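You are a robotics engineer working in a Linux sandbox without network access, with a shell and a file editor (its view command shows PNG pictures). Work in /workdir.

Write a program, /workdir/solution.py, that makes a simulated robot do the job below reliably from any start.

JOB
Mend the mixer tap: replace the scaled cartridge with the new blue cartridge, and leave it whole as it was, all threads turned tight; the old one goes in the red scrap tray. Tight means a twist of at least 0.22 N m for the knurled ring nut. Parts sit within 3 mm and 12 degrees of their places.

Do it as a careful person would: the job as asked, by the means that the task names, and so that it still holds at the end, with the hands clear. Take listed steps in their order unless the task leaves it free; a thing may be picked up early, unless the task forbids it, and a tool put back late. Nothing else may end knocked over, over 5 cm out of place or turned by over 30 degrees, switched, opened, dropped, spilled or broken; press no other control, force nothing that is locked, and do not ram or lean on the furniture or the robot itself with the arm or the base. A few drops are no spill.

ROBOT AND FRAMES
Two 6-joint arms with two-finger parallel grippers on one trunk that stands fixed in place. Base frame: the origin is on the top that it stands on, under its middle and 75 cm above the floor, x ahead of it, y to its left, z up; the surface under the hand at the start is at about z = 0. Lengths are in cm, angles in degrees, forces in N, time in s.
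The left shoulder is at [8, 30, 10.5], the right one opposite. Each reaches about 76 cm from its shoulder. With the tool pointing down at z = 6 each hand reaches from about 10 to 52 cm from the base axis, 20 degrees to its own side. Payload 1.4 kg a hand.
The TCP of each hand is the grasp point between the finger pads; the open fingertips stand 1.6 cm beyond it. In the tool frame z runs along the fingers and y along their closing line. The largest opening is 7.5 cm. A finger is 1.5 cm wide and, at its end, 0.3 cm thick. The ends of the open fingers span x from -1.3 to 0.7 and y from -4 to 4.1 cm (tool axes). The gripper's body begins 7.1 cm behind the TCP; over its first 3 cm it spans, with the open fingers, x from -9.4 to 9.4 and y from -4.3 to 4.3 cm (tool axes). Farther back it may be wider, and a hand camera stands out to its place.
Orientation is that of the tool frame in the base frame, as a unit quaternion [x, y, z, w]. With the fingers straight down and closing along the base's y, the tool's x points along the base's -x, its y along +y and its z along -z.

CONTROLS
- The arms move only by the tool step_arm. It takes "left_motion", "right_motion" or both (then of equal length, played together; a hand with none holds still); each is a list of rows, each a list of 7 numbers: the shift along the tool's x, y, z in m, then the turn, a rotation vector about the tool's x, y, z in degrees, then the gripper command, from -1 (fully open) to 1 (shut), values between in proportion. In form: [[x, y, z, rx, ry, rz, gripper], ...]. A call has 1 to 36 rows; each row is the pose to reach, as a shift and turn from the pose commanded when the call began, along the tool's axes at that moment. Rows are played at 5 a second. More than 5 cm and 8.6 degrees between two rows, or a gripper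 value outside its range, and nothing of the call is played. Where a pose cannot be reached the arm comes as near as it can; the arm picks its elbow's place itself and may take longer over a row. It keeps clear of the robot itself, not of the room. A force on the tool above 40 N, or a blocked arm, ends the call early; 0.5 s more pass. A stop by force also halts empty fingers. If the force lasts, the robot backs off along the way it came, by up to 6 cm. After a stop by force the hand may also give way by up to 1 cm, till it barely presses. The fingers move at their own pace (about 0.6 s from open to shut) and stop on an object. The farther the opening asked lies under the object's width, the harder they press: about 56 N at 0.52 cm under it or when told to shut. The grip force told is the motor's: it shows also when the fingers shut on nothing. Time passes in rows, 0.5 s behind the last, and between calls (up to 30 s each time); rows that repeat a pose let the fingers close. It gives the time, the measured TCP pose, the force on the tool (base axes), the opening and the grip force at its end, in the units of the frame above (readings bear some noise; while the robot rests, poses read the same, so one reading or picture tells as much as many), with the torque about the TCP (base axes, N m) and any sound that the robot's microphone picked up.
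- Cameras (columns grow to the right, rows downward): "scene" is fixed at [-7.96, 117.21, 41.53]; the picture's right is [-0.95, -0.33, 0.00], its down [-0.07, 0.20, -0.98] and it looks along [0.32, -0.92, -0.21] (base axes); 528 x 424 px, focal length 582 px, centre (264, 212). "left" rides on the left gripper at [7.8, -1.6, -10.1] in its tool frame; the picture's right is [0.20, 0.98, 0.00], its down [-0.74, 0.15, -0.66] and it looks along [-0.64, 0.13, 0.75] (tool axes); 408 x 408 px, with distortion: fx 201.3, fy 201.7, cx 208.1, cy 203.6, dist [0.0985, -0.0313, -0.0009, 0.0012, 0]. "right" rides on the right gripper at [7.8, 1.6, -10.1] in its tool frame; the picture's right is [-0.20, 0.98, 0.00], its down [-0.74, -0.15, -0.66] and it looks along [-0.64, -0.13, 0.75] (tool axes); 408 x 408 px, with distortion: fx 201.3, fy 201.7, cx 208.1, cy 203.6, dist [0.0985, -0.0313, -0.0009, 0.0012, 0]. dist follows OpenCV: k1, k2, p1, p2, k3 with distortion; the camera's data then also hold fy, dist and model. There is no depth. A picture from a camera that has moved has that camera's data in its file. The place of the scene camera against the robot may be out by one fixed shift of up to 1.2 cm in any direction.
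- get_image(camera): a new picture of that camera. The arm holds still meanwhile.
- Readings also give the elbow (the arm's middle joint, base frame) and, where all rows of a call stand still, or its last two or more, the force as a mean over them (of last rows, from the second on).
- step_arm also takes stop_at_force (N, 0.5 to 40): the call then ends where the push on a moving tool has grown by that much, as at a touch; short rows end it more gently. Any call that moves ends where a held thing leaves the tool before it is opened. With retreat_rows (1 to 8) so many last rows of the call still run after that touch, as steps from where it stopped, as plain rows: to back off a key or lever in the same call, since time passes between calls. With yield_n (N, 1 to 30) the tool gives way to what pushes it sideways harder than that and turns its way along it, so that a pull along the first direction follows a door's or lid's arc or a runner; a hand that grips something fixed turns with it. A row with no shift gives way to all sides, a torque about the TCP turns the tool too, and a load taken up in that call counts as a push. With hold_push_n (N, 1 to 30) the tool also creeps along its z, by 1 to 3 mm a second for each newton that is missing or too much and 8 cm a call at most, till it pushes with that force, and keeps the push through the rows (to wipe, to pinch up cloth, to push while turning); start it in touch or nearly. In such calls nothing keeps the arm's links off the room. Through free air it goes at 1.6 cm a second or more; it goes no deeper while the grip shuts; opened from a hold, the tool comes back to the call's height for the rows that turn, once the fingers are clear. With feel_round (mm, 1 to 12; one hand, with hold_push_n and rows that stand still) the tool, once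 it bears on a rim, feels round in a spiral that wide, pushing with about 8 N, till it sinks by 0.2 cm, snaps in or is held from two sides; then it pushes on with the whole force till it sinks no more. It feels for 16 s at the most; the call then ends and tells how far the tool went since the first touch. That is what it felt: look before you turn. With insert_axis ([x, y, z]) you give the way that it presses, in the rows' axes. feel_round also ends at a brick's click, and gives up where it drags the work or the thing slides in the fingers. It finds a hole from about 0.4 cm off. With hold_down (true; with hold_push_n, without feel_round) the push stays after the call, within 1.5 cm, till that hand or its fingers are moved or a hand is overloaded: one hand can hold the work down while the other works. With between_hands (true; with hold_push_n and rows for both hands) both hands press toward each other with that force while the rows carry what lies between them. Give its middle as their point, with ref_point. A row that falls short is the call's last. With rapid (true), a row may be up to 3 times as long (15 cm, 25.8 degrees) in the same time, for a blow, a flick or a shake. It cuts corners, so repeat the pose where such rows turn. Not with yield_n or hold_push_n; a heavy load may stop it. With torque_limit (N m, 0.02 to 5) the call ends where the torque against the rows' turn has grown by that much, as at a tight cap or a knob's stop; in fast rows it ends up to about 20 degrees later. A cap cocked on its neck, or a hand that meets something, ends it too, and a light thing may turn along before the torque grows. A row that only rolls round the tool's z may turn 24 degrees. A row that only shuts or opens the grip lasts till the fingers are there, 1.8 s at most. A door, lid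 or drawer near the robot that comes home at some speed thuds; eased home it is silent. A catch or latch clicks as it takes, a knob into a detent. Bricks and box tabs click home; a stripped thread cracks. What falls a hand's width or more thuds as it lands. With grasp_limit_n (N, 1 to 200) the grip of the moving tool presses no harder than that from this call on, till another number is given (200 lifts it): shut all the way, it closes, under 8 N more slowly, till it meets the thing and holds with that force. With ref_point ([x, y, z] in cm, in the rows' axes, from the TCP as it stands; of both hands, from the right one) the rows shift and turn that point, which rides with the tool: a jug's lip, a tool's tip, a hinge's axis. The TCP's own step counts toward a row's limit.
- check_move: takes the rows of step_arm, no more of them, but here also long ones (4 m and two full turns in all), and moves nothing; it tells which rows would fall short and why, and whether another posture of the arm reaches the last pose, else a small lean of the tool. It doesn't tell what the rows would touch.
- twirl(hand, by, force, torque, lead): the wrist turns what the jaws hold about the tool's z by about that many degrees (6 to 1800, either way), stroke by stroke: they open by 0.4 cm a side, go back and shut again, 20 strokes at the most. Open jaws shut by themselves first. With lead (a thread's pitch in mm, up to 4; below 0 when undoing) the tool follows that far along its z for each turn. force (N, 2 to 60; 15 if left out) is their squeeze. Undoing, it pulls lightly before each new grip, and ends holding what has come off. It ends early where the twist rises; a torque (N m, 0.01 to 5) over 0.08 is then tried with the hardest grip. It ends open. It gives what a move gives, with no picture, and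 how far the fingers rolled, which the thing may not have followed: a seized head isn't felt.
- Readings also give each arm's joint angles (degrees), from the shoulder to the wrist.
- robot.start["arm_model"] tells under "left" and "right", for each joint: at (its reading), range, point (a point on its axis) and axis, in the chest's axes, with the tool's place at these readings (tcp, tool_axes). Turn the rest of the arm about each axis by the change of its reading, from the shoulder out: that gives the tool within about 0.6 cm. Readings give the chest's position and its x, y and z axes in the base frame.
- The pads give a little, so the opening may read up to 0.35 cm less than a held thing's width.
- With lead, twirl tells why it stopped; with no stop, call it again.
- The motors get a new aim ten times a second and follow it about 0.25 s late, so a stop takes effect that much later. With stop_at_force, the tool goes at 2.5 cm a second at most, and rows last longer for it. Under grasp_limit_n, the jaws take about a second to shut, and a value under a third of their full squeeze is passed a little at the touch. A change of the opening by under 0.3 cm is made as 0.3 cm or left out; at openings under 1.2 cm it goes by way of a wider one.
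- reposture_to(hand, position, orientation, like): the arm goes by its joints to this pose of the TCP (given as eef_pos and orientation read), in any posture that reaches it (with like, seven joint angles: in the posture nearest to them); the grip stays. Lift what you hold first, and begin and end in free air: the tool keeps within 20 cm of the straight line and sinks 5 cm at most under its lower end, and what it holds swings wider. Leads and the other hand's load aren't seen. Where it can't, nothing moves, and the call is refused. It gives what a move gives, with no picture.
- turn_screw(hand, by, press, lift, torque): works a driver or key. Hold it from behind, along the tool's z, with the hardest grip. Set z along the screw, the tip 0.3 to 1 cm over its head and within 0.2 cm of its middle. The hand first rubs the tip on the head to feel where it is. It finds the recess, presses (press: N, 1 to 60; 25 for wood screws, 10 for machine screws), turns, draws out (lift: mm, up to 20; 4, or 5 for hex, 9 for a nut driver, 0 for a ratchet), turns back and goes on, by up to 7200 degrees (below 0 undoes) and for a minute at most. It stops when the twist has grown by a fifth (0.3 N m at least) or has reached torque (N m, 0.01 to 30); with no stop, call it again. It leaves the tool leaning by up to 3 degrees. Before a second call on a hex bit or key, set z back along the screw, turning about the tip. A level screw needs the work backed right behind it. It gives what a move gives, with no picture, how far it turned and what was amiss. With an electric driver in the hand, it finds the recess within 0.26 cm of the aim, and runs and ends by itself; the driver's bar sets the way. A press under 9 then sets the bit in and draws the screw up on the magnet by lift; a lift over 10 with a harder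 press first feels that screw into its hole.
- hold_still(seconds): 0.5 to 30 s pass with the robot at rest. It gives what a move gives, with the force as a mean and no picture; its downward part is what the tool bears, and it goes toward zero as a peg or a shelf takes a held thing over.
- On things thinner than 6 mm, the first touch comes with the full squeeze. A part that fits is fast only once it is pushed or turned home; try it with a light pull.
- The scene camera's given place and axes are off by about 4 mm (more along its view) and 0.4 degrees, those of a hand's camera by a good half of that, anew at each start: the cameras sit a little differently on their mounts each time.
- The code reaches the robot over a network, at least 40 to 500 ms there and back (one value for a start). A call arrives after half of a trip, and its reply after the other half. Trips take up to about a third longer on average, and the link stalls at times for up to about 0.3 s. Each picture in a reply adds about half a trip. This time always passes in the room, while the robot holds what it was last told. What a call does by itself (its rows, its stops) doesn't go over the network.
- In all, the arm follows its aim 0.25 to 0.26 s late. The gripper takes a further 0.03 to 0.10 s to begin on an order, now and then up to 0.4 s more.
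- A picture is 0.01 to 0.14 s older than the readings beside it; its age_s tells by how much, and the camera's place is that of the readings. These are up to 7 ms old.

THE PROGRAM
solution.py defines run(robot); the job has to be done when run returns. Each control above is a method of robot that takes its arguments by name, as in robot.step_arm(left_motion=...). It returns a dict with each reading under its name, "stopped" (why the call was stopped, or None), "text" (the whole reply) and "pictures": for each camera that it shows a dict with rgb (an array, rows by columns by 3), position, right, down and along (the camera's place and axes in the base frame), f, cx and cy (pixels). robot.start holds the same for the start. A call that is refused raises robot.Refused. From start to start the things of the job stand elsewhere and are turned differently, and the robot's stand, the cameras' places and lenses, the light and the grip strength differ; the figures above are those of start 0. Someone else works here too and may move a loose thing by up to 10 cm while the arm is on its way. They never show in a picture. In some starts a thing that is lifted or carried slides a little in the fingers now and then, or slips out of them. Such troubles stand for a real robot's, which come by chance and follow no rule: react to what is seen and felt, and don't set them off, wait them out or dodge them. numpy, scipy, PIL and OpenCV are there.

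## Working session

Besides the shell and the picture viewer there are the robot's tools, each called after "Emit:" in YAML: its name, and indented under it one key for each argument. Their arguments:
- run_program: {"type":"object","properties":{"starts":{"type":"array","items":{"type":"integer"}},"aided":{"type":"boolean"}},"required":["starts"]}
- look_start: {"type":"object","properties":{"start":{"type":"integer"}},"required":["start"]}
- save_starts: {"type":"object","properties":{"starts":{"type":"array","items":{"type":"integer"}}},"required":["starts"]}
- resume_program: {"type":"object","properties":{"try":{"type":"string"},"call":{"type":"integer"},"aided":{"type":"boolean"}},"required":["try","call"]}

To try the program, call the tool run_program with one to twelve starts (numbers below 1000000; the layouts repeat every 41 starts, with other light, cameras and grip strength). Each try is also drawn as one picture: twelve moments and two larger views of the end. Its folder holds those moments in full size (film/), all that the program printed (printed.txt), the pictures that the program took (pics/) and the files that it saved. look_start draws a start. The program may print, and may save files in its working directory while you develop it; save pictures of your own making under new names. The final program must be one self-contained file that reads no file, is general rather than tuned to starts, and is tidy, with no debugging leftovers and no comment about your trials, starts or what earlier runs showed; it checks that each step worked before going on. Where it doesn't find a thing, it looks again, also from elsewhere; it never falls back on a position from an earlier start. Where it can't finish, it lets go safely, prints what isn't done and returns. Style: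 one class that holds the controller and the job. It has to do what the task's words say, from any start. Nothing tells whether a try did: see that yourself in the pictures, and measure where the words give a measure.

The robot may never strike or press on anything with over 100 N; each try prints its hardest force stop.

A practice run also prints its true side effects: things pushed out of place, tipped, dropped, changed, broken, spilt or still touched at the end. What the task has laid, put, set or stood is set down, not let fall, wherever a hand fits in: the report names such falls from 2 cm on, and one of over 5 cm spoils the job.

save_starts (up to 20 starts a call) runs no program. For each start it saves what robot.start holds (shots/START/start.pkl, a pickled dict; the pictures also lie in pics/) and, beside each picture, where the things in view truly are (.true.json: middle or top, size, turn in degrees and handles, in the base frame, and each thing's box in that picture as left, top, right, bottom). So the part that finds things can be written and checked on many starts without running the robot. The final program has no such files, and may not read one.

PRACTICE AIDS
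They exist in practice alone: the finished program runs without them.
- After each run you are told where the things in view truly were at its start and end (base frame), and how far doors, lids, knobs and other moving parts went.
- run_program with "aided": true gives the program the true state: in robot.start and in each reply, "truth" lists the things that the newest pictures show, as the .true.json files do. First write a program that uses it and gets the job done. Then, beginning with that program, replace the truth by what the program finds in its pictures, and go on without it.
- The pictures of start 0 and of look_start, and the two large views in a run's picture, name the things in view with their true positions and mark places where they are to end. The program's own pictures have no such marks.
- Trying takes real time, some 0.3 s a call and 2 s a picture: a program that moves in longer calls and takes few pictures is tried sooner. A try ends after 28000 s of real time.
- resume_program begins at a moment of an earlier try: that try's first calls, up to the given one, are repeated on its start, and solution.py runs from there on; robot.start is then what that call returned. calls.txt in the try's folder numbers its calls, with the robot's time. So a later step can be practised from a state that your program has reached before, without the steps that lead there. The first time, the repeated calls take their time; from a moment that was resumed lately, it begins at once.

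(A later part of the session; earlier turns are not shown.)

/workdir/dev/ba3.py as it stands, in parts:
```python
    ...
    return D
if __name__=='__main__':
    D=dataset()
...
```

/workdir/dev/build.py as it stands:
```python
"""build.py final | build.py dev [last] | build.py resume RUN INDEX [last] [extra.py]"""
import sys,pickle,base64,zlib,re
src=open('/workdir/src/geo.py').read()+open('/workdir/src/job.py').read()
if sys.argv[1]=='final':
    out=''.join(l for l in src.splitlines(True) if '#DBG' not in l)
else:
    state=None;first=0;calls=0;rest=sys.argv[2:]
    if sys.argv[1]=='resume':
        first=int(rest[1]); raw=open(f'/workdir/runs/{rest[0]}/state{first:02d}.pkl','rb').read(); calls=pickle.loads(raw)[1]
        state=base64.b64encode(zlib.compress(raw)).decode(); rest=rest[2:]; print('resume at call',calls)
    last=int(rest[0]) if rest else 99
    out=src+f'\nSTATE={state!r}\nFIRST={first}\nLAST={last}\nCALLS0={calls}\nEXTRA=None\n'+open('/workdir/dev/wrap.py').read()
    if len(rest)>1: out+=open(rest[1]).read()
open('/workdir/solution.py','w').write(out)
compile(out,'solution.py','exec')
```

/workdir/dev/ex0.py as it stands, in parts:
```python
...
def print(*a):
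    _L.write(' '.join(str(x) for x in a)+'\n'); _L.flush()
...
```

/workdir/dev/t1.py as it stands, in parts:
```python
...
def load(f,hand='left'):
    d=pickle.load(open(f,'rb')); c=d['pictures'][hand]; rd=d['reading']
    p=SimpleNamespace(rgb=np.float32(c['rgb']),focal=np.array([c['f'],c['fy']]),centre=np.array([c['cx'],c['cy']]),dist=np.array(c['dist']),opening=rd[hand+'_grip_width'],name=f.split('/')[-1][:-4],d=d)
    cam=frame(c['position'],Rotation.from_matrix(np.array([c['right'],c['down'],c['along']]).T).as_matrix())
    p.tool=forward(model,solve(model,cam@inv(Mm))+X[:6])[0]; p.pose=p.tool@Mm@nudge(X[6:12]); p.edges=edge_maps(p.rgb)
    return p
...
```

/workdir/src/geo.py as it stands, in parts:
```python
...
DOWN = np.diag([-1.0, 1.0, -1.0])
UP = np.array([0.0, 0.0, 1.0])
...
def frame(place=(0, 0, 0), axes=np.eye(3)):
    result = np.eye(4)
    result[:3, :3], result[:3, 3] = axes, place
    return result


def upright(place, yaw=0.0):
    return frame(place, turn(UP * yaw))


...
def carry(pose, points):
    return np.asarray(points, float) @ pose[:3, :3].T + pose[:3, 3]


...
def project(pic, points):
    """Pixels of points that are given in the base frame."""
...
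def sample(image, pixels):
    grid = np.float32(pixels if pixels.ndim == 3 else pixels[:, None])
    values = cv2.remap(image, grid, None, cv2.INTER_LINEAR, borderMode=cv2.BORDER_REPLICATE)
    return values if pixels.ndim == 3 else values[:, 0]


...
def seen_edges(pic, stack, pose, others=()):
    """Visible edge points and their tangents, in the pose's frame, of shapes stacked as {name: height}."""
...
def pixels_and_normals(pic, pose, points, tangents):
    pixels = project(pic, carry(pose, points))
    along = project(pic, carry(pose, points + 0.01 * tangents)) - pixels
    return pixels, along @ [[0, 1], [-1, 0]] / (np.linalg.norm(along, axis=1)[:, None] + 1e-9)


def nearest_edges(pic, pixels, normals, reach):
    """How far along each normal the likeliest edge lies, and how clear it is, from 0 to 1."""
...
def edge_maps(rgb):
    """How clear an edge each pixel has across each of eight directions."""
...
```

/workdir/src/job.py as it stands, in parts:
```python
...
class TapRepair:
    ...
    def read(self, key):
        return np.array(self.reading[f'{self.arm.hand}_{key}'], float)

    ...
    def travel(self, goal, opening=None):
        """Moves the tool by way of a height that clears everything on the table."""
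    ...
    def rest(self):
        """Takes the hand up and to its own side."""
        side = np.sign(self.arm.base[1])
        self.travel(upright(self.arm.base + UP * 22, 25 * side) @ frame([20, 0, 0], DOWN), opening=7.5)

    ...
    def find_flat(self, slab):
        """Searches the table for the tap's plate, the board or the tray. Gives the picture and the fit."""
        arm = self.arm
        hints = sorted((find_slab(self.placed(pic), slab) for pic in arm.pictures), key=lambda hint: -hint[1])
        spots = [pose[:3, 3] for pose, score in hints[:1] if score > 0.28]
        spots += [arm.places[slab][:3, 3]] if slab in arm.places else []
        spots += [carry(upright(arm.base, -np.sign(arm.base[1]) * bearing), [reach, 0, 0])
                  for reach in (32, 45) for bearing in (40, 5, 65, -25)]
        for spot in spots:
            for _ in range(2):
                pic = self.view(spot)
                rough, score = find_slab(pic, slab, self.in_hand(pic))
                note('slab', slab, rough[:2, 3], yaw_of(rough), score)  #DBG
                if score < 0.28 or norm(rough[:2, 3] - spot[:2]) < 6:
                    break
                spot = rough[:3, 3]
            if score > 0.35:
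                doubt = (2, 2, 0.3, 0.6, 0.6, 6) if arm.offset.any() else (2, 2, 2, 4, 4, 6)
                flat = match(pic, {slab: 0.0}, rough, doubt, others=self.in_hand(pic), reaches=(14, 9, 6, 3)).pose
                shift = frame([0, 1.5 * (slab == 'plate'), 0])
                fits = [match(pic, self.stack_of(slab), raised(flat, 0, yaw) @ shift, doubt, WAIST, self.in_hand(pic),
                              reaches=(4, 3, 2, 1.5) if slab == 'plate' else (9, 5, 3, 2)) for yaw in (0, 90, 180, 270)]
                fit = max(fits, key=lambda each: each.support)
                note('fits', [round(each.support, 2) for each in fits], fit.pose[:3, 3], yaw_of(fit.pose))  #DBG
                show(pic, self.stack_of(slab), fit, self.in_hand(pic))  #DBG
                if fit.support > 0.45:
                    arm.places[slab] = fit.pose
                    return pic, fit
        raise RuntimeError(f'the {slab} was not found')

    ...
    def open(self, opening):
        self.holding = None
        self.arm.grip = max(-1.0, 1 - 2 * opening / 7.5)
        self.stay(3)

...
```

View /workdir/runs/009_start0/film.png

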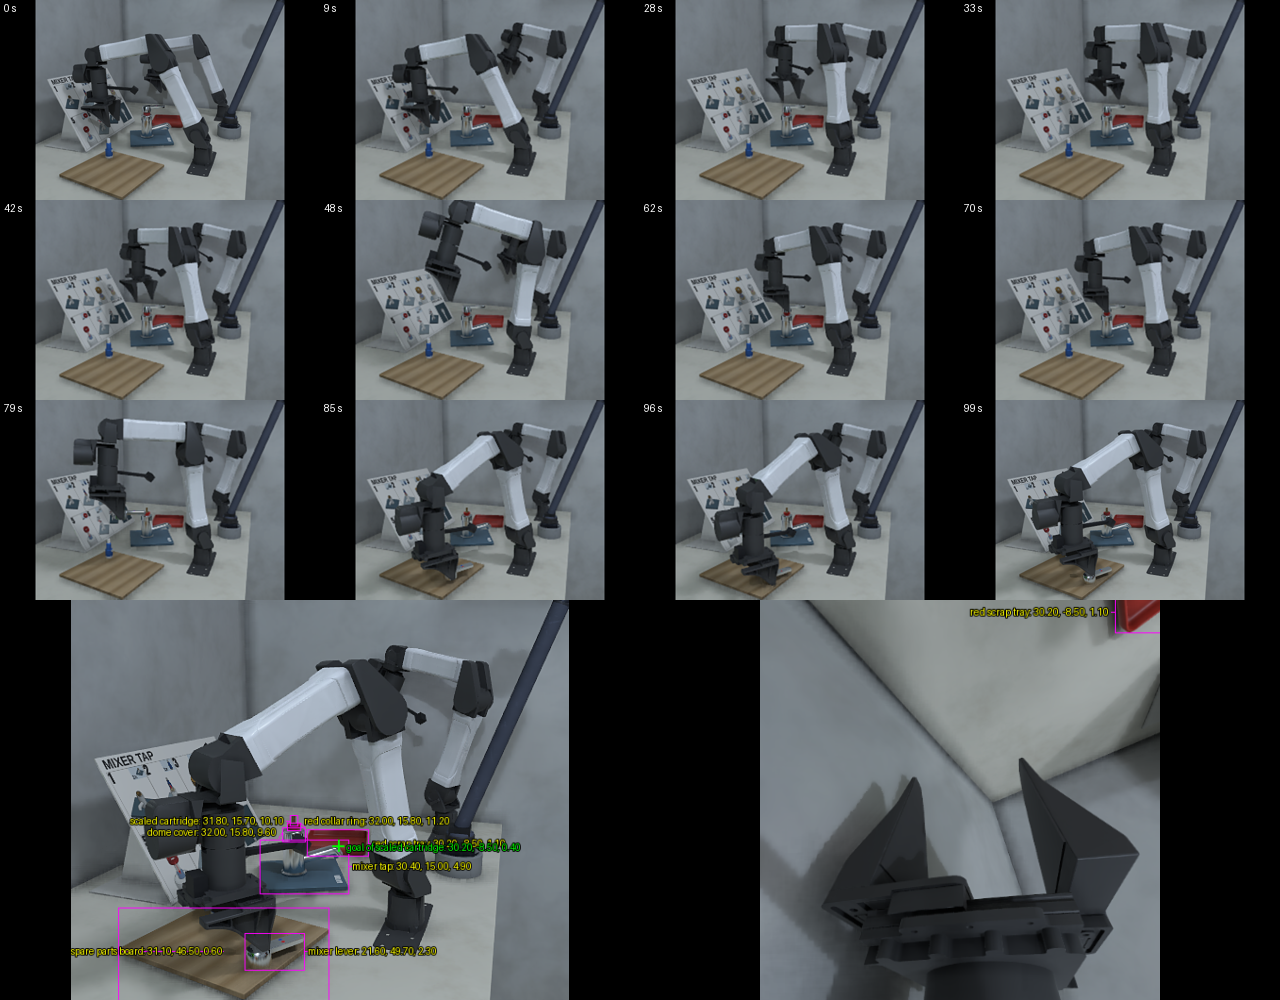

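```bash
cd /workdir && ls shots/0 shots/0/pics && cat dev/mont.py && python3 dev/mont.py /tmp/a.png 4 0.62 0 $(for i in $(seq 0 19); do ls shots/$i/pics/*scene.png; done) && python3 dev/mont.py /tmp/b.png 5 0.62 0 $(for i in $(seq 0 19); do ls shots/$i/pics/*right.png; done)
```

```text
shots/0:
pics
start.pkl

shots/0/pics:
000_left.json
000_left.png
000_left.true.json
000_right.json
000_right.png
000_right.true.json
000_scene.json
000_scene.png
000_scene.true.json
import sys,pickle,numpy as np,cv2
from PIL import Image
# usage: mont.py out cols scale rot180 files...
out,cols,sc,rot=sys.argv[1],int(sys.argv[2]),float(sys.argv[3]),int(sys.argv[4])
ims=[]
for f in sys.argv[5:]:
    crop=None
    if ':' in f:
        f,c=f.split(':'); crop=[int(x) for x in c.split(',')]
    if f.endswith('.pkl'):
        d=pickle.load(open(f,'rb')); im=list(d['pictures'].values())[0]['rgb'] if 'pictures' in d else d['rgb']
    else: im=np.array(Image.open(f).convert('RGB'))
    if crop: im=im[crop[1]:crop[3],crop[0]:crop[2]]
    if rot: im=im[::-1,::-1]
    im=cv2.resize(np.ascontiguousarray(im),None,fx=sc,fy=sc,interpolation=cv2.INTER_CUBIC if sc>1 else cv2.INTER_AREA)
    im=np.ascontiguousarray(im)
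    cv2.putText(im,f.split('/')[-1][:-4],(3,12),0,0.45,(255,255,0),1)
    ims.append(im)
h=max(i.shape[0] for i in ims); w=max(i.shape[1] for i in ims)
M=np.zeros((h*((len(ims)+cols-1)//cols),w*cols,3),np.uint8)
for i,im in enumerate(ims): M[(i//cols)*h:(i//cols)*h+im.shape[0],(i%cols)*w:(i%cols)*w+im.shape[1]]=im
Image.fromarray(M).save(out)
```

View /tmp/a.png

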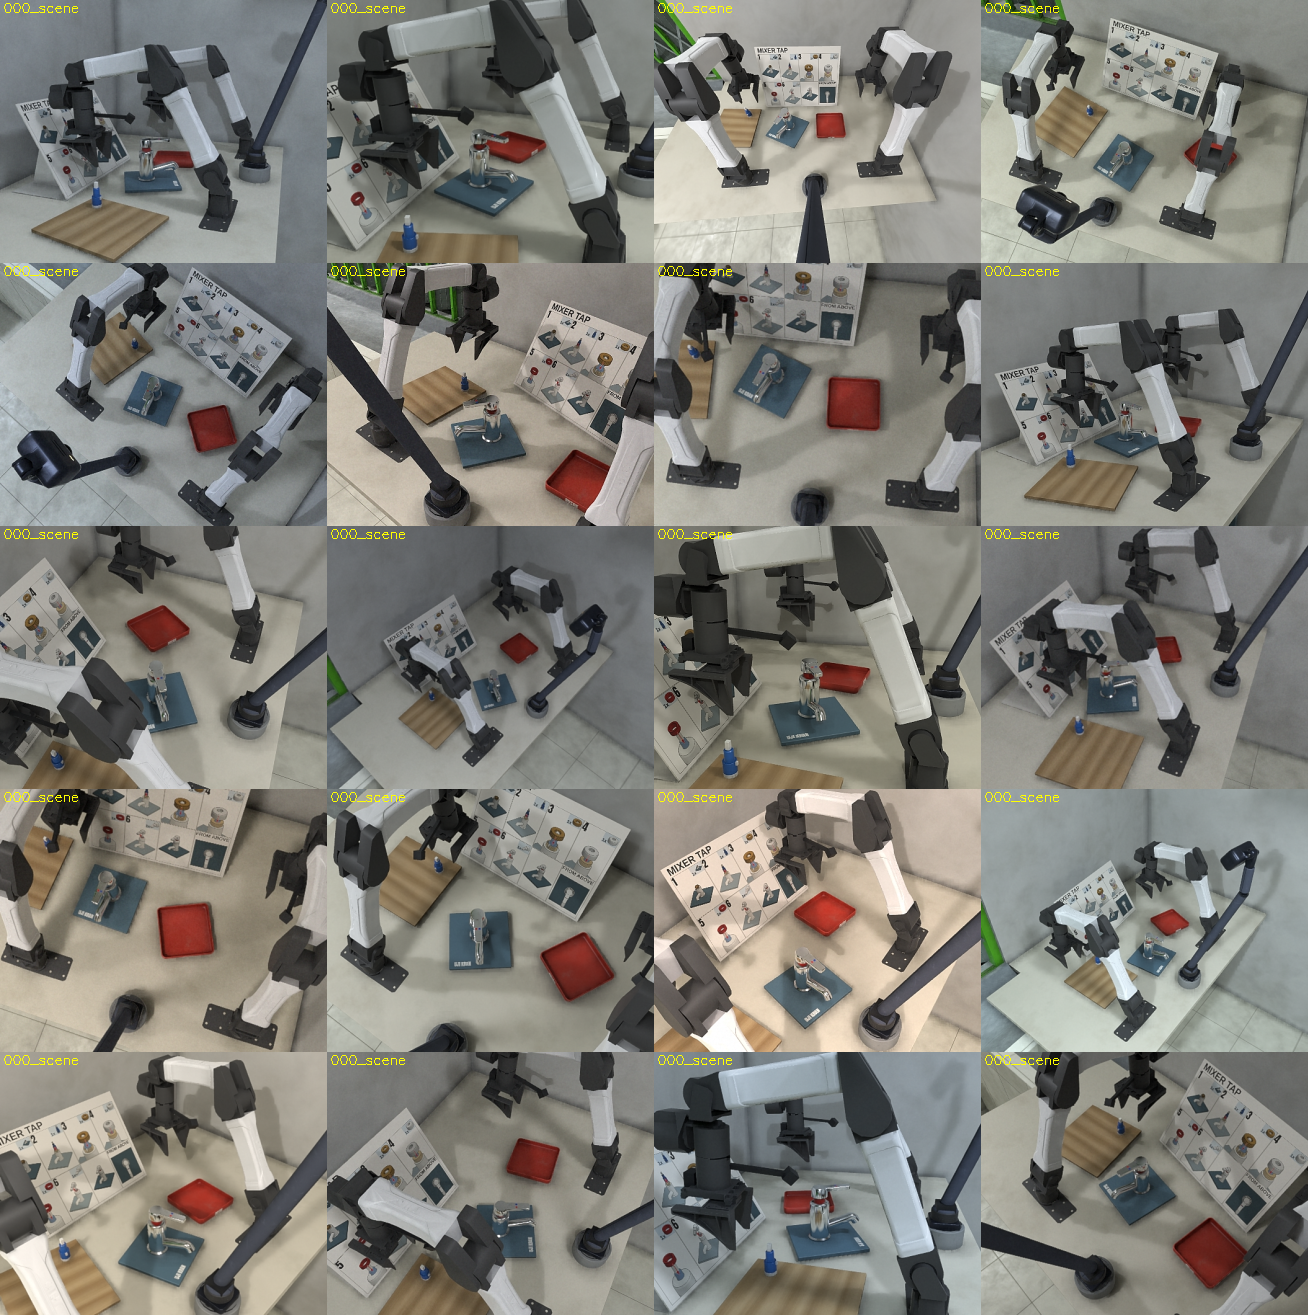

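View /tmp/b.png

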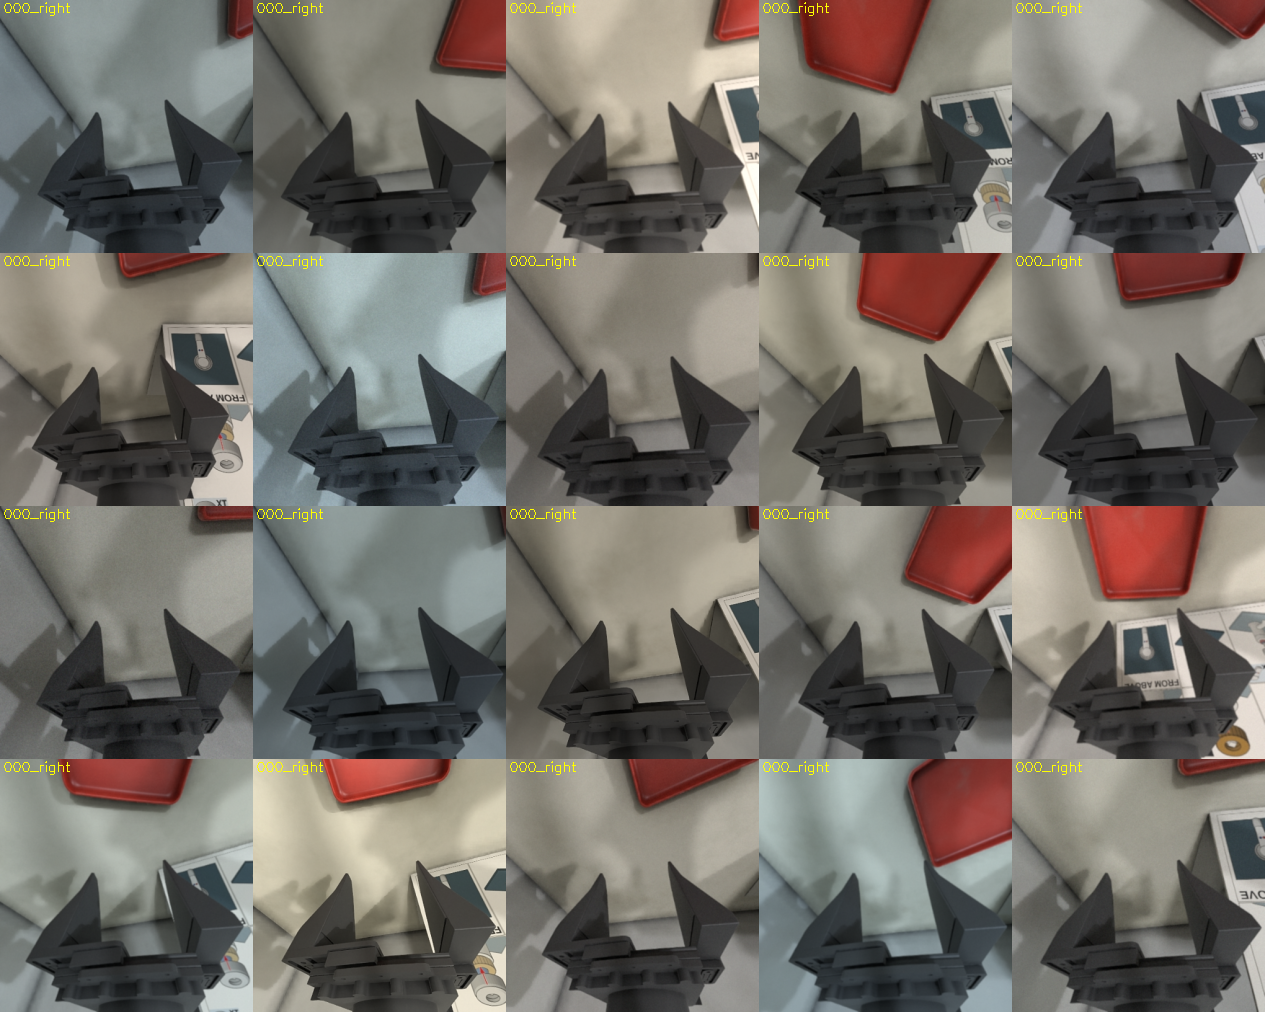

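```bash
cd /workdir && cat > dev/wall.py <<'E'
import sys,pickle,numpy as np,cv2
sys.path.insert(0,'src')
from geo import *
ims=[]
for s in range(20):
    d=pickle.load(open(f'shots/{s}/start.pkl','rb'))['pictures']['right']
    pic=SimpleNamespace(rgb=np.float32(d['rgb']),focal=np.array([d['f'],d['fy']]),centre=np.array([d['cx'],d['cy']]),dist=d['dist'],pose=frame(d['position'],np.transpose([d['right'],d['down'],d['along']])))
    ys=np.arange(-58,-34,0.25); xs=np.arange(28,46,0.5)
    g=np.stack(np.meshgrid(xs,ys,[0.],indexing='ij'),-1)[:,:,0]
    v=sample(pic.rgb,project(pic,g)).mean(2)
    prof=np.median(v,0); k=np.argmin(prof-cv2.GaussianBlur(prof[None],(0,0),6)[0])
    print(s,ys[k],end='; ')
E
python3 dev/wall.py; python3 - <<'E'
import json
for s in range(20):
    t=json.load(open(f'/workdir/shots/{s}/pics/000_scene.true.json'))
    t=t['things'] if isinstance(t,dict) else t
    print(s,[(x['name'].split()[-1],x.get('centre'),round(x.get('yaw',0))) for x in t if x['name'].split()[-1] in('leaflet','tray','tap','board') and 'centre' in x], [x['size'] for x in t if x['name'].endswith('leaflet')])
E
```

```text
0 -45.0; 1 -45.0; 2 -49.25; 3 -39.0; 4 -43.75; 5 -44.25; 6 -43.75; 7 -44.25; 8 -43.5; 9 -44.0; 10 -44.25; 11 -43.5; 12 -46.0; 13 -49.25; 14 -34.75; 15 -41.75; 16 -41.5; 17 -52.75; 18 -43.25; 19 -49.25; 0 [('tap', [30.4, 15.0, 4.9], -64), ('leaflet', [56.8, 15.6, 13.3], -91), ('board', [31.1, 46.5, 0.6], -102), ('tray', [30.2, -8.5, 1.1], -78)] [[42.0, 19.3, 26.5]]
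1 [('tap', [34.0, 13.6, 4.9], -105), ('leaflet', [56.9, 21.1, 13.3], -91), ('board', [29.7, 43.0, 0.6], -73), ('tray', [34.8, -11.0, 1.1], -108)] [[42.0, 19.3, 26.5]]
2 [('tap', [29.8, 12.5, 4.9], -119), ('board', [33.5, 40.4, 0.6], -95), ('tray', [30.5, -10.2, 1.1], -92), ('leaflet', [55.1, 4.5, 13.3], -93)] [[42.0, 19.3, 26.5]]
3 [('tap', [20.4, -0.6, 4.9], -106), ('tray', [32.9, -31.7, 1.1], -121), ('board', [30.5, 26.3, 0.6], -104), ('leaflet', [57.5, -2.3, 13.3], -95)] [[42.0, 19.3, 26.5]]
4 [('tap', [23.9, 8.8, 4.9], -73), ('board', [30.0, 35.1, 0.6], -101), ('tray', [28.5, -15.2, 1.1], -127), ('leaflet', [56.8, 2.4, 13.3], -92)] [[42.0, 19.3, 26.5]]
5 [('tap', [23.0, 7.8, 4.9], -126), ('board', [30.3, 34.5, 0.6], -97), ('tray', [26.0, -20.9, 1.1], -91), ('leaflet', [54.8, -4.8, 13.3], -103)] [[42.0, 19.3, 26.5]]
6 [('tap', [34.0, 14.8, 4.9], -112), ('board', [32.1, 43.6, 0.6], -86), ('leaflet', [57.3, 12.8, 13.3], -90), ('tray', [29.5, -9.4, 1.1], -87)] [[42.0, 19.3, 26.5]]
7 [('tap', [35.6, 14.4, 4.9], -99), ('leaflet', [58.3, 23.0, 13.3], -88), ('board', [29.7, 42.1, 0.6], -69), ('tray', [28.4, -7.2, 1.1], -74)] [[42.0, 19.3, 26.5]]
8 [('tap', [23.4, 3.0, 4.9], -145), ('board', [31.3, 33.5, 0.6], -89), ('tray', [33.8, -23.5, 1.1], -124), ('leaflet', [57.1, 7.7, 13.3], -91)] [[42.0, 19.3, 26.5]]
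9 [('tap', [20.7, 6.3, 4.9], -121), ('board', [32.3, 34.6, 0.6], -87), ('tray', [29.3, -22.5, 1.1], -98), ('leaflet', [58.0, 10.7, 13.3], -92)] [[42.0, 19.3, 26.5]]
10 [('tap', [30.0, 13.4, 4.9], -152), ('board', [33.0, 42.5, 0.6], -95), ('leaflet', [57.5, 17.5, 13.3], -90), ('tray', [27.2, -11.0, 1.1], -100)] [[42.0, 19.3, 26.5]]
11 [('tap', [34.1, 18.5, 4.9], -62), ('board', [28.2, 43.3, 0.6], -87), ('leaflet', [58.1, 15.4, 13.3], -88), ('tray', [28.2, -10.2, 1.1], -60)] [[42.0, 19.3, 26.5]]
12 [('tap', [29.3, 16.1, 4.9], -92), ('board', [32.2, 44.8, 0.6], -92), ('leaflet', [54.3, 7.8, 13.3], -86), ('tray', [26.8, -7.8, 1.1], -66)] [[42.0, 19.3, 26.5]]
13 [('tap', [27.7, 9.4, 4.9], -54), ('board', [32.7, 38.6, 0.6], -89), ('tray', [35.9, -16.9, 1.1], -120), ('leaflet', [58.2, 10.0, 13.3], -91)] [[42.0, 19.3, 26.5]]
14 [('tap', [21.3, -0.6, 4.9], -103), ('tray', [33.8, -27.9, 1.1], -99), ('board', [30.4, 25.7, 0.6], -92), ('leaflet', [56.8, -15.7, 13.3], -93)] [[42.0, 19.3, 26.5]]
15 [('tap', [20.9, -0.9, 4.9], -84), ('board', [31.2, 23.1, 0.6], -89), ('tray', [28.5, -26.2, 1.1], -109), ('leaflet', [57.4, -2.9, 13.3], -85)] [[42.0, 19.3, 26.5]]
16 [('tap', [20.3, -3.7, 4.9], -72), ('board', [30.5, 22.5, 0.6], -100), ('tray', [26.6, -26.4, 1.1], -94), ('leaflet', [57.2, -3.5, 13.3], -87)] [[42.0, 19.3, 26.5]]
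17 [('tap', [23.8, 5.8, 4.9], -61), ('board', [28.9, 34.6, 0.6], -90), ('leaflet', [54.9, 19.5, 13.3], -93), ('tray', [27.8, -21.7, 1.1], -80)] [[42.0, 19.3, 26.5]]
18 [('tap', [28.2, 5.5, 4.9], -65), ('board', [29.8, 30.3, 0.6], -93), ('tray', [37.8, -16.8, 1.1], -75), ('leaflet', [58.3, 16.3, 13.3], -94)] [[42.0, 19.3, 26.5]]
19 [('tap', [26.3, 12.7, 4.9], -98), ('board', [30.4, 37.9, 0.6], -79), ('tray', [27.2, -15.7, 1.1], -95), ('leaflet', [52.1, 0.2, 13.3], -99)] [[42.0, 19.3, 26.5]]
```

```bash
cd /workdir && python3 - <<'E'
s=open('src/job.py').read()
s=s.replace('''        side = np.sign(self.arm.base[1])
        self.travel(upright(self.arm.base + UP * 22, 25 * side) @ frame([20, 0, 0], DOWN), opening=7.5)''','''        self.travel(upright(self.arm.base + UP * 24, 25 * (self.arm.hand == 'left')) @ frame([18, 0, 0], DOWN), opening=7.5)''')
s=s.replace("for reach in (32, 45) for bearing in (40, 5, 65, -25)]","for reach in (32, 45) for bearing in (40, 5, 65) + (-25,) * (arm.hand == 'left')]")
open('src/job.py','w').write(s)
E
cat > dev/ov.py <<'E'
"""ov.py RUN cols scale half n1 n2 ... : overlays of fits (rotated 180), cropped round the fit (half=0: whole)"""
import sys,glob,pickle,numpy as np,cv2
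from PIL import Image
sys.path.insert(0,'/workdir/src')
from geo import *
def load(run,n):
    d=pickle.load(open(glob.glob(f'/workdir/runs/{run}*/fit{int(n):03d}_*.pkl')[0],'rb'))
    pic=SimpleNamespace(**d['pic']); pic.rgb=np.float32(pic.rgb); pic.edges=edge_maps(pic.rgb)
    return pic,d
def draw(pic,stack,pose,others,sc,half,label='',centre=None,gain=1.5):
    im=cv2.resize(np.uint8(np.clip(pic.rgb*gain,0,255)),None,fx=sc,fy=sc,interpolation=cv2.INTER_CUBIC)
    pts,tan=seen_edges(pic,stack,pose,others) if stack else (np.zeros((0,3)),0)
    if len(pts):
        px,nm=pixels_and_normals(pic,pose,pts,tan); g,c=nearest_edges(pic,px,nm,1.5)
        for p,a,b in zip(px,g,c):
            cv2.circle(im,tuple(np.int32(np.round(((p+0.5)*sc-0.5)*8))),8,(0,255,0) if abs(a)<0.75 and b>0.3 else (255,0,255),-1,cv2.LINE_AA,3)
    if half:
        c=project(pic,carry(pose,[[0,0,max(stack.values())+1]]))[0] if centre is None else np.array(centre)
        x,y=np.int32(np.clip(c,half,408-half)*sc); h=int(half*sc); im=im[y-h:y+h,x-h:x+h]
    im=np.ascontiguousarray(im[::-1,::-1]); cv2.putText(im,label,(3,14),0,0.5,(255,255,0),1)
    return im
def sheet(ims,cols,out='/tmp/a.png'):
    h=max(i.shape[0] for i in ims); w=max(i.shape[1] for i in ims)
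    M=np.zeros((h*((len(ims)+cols-1)//cols),w*cols,3),np.uint8)
    for i,im in enumerate(ims): M[(i//cols)*h:(i//cols)*h+im.shape[0],(i%cols)*w:(i%cols)*w+im.shape[1]]=im
    Image.fromarray(M).save(out)
if __name__=='__main__':
    run,cols,sc,half=sys.argv[1],int(sys.argv[2]),float(sys.argv[3]),int(sys.argv[4]); ims=[]
    for n in sys.argv[5:]:
        raw=n.endswith('r'); n=n.rstrip('r'); pic,d=load(run,n)
        c=project(pic,carry(d['fit']['pose'],[[0,0,max(d['stack'].values())+1]]))[0]
        ims.append(draw(pic,{} if raw else d['stack'],d['fit']['pose'],d['others'],sc,half,f"{n} {list(d['stack'])[-1]} {d['fit']['support']:.2f}",c))
    sheet(ims,cols)
E
python3 dev/build.py dev 5
```

```text
(no output)
```

Emit:
run_program:
  starts: [0]
  aided: true

```text
start 0: the program ran to its end; ended at 437 s after 218 calls; force stops 0; side effects: none; picture: runs/010_start0/film.png
truly, at the start (base frame, cm): mixer tap middle [30.4, 15.0, 4.9], turned -64.0 degrees; blue cartridge middle [36.5, 39.3, 4.5], turned -102.0 degrees; red collar ring middle [32.0, 15.8, 11.2], turned -64.0 degrees; dome cover middle [32.0, 15.8, 9.6], turned -64.0 degrees; mixer lever middle [29.5, 14.6, 13.2], turned -64.0 degrees; red scrap tray top [30.2, -8.5, 0.4], turned -78.0 degrees; mixer tap leaflet middle [56.8, 15.6, 13.3], turned -91.0 degrees; spare parts board middle [31.1, 46.5, 0.6], turned -102.0 degrees; red scrap tray middle [30.2, -8.5, 1.1], turned -78.0 degrees
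truly, at the end (base frame, cm): mixer tap middle [30.4, 15.0, 4.9], turned -64.0 degrees; blue cartridge middle [36.5, 39.3, 4.5], turned -102.0 degrees; red collar ring middle [23.2, 40.6, 1.6], turned 3.0 degrees; knurled ring nut middle [40.5, 52.5, 1.8], turned 5.0 degrees; dome cover middle [31.1, 54.3, 2.2], turned 4.0 degrees; mixer lever middle [21.4, 49.4, 2.3], turned -37.0 degrees; scaled cartridge middle [29.6, -7.2, 3.8], turned -48.0 degrees; red scrap tray top [30.2, -8.5, 0.4], turned -78.0 degrees; red scrap tray middle [30.2, -8.5, 1.1], turned -78.0 degrees; mixer tap leaflet middle [56.8, 15.6, 13.3], turned -91.0 degrees
```

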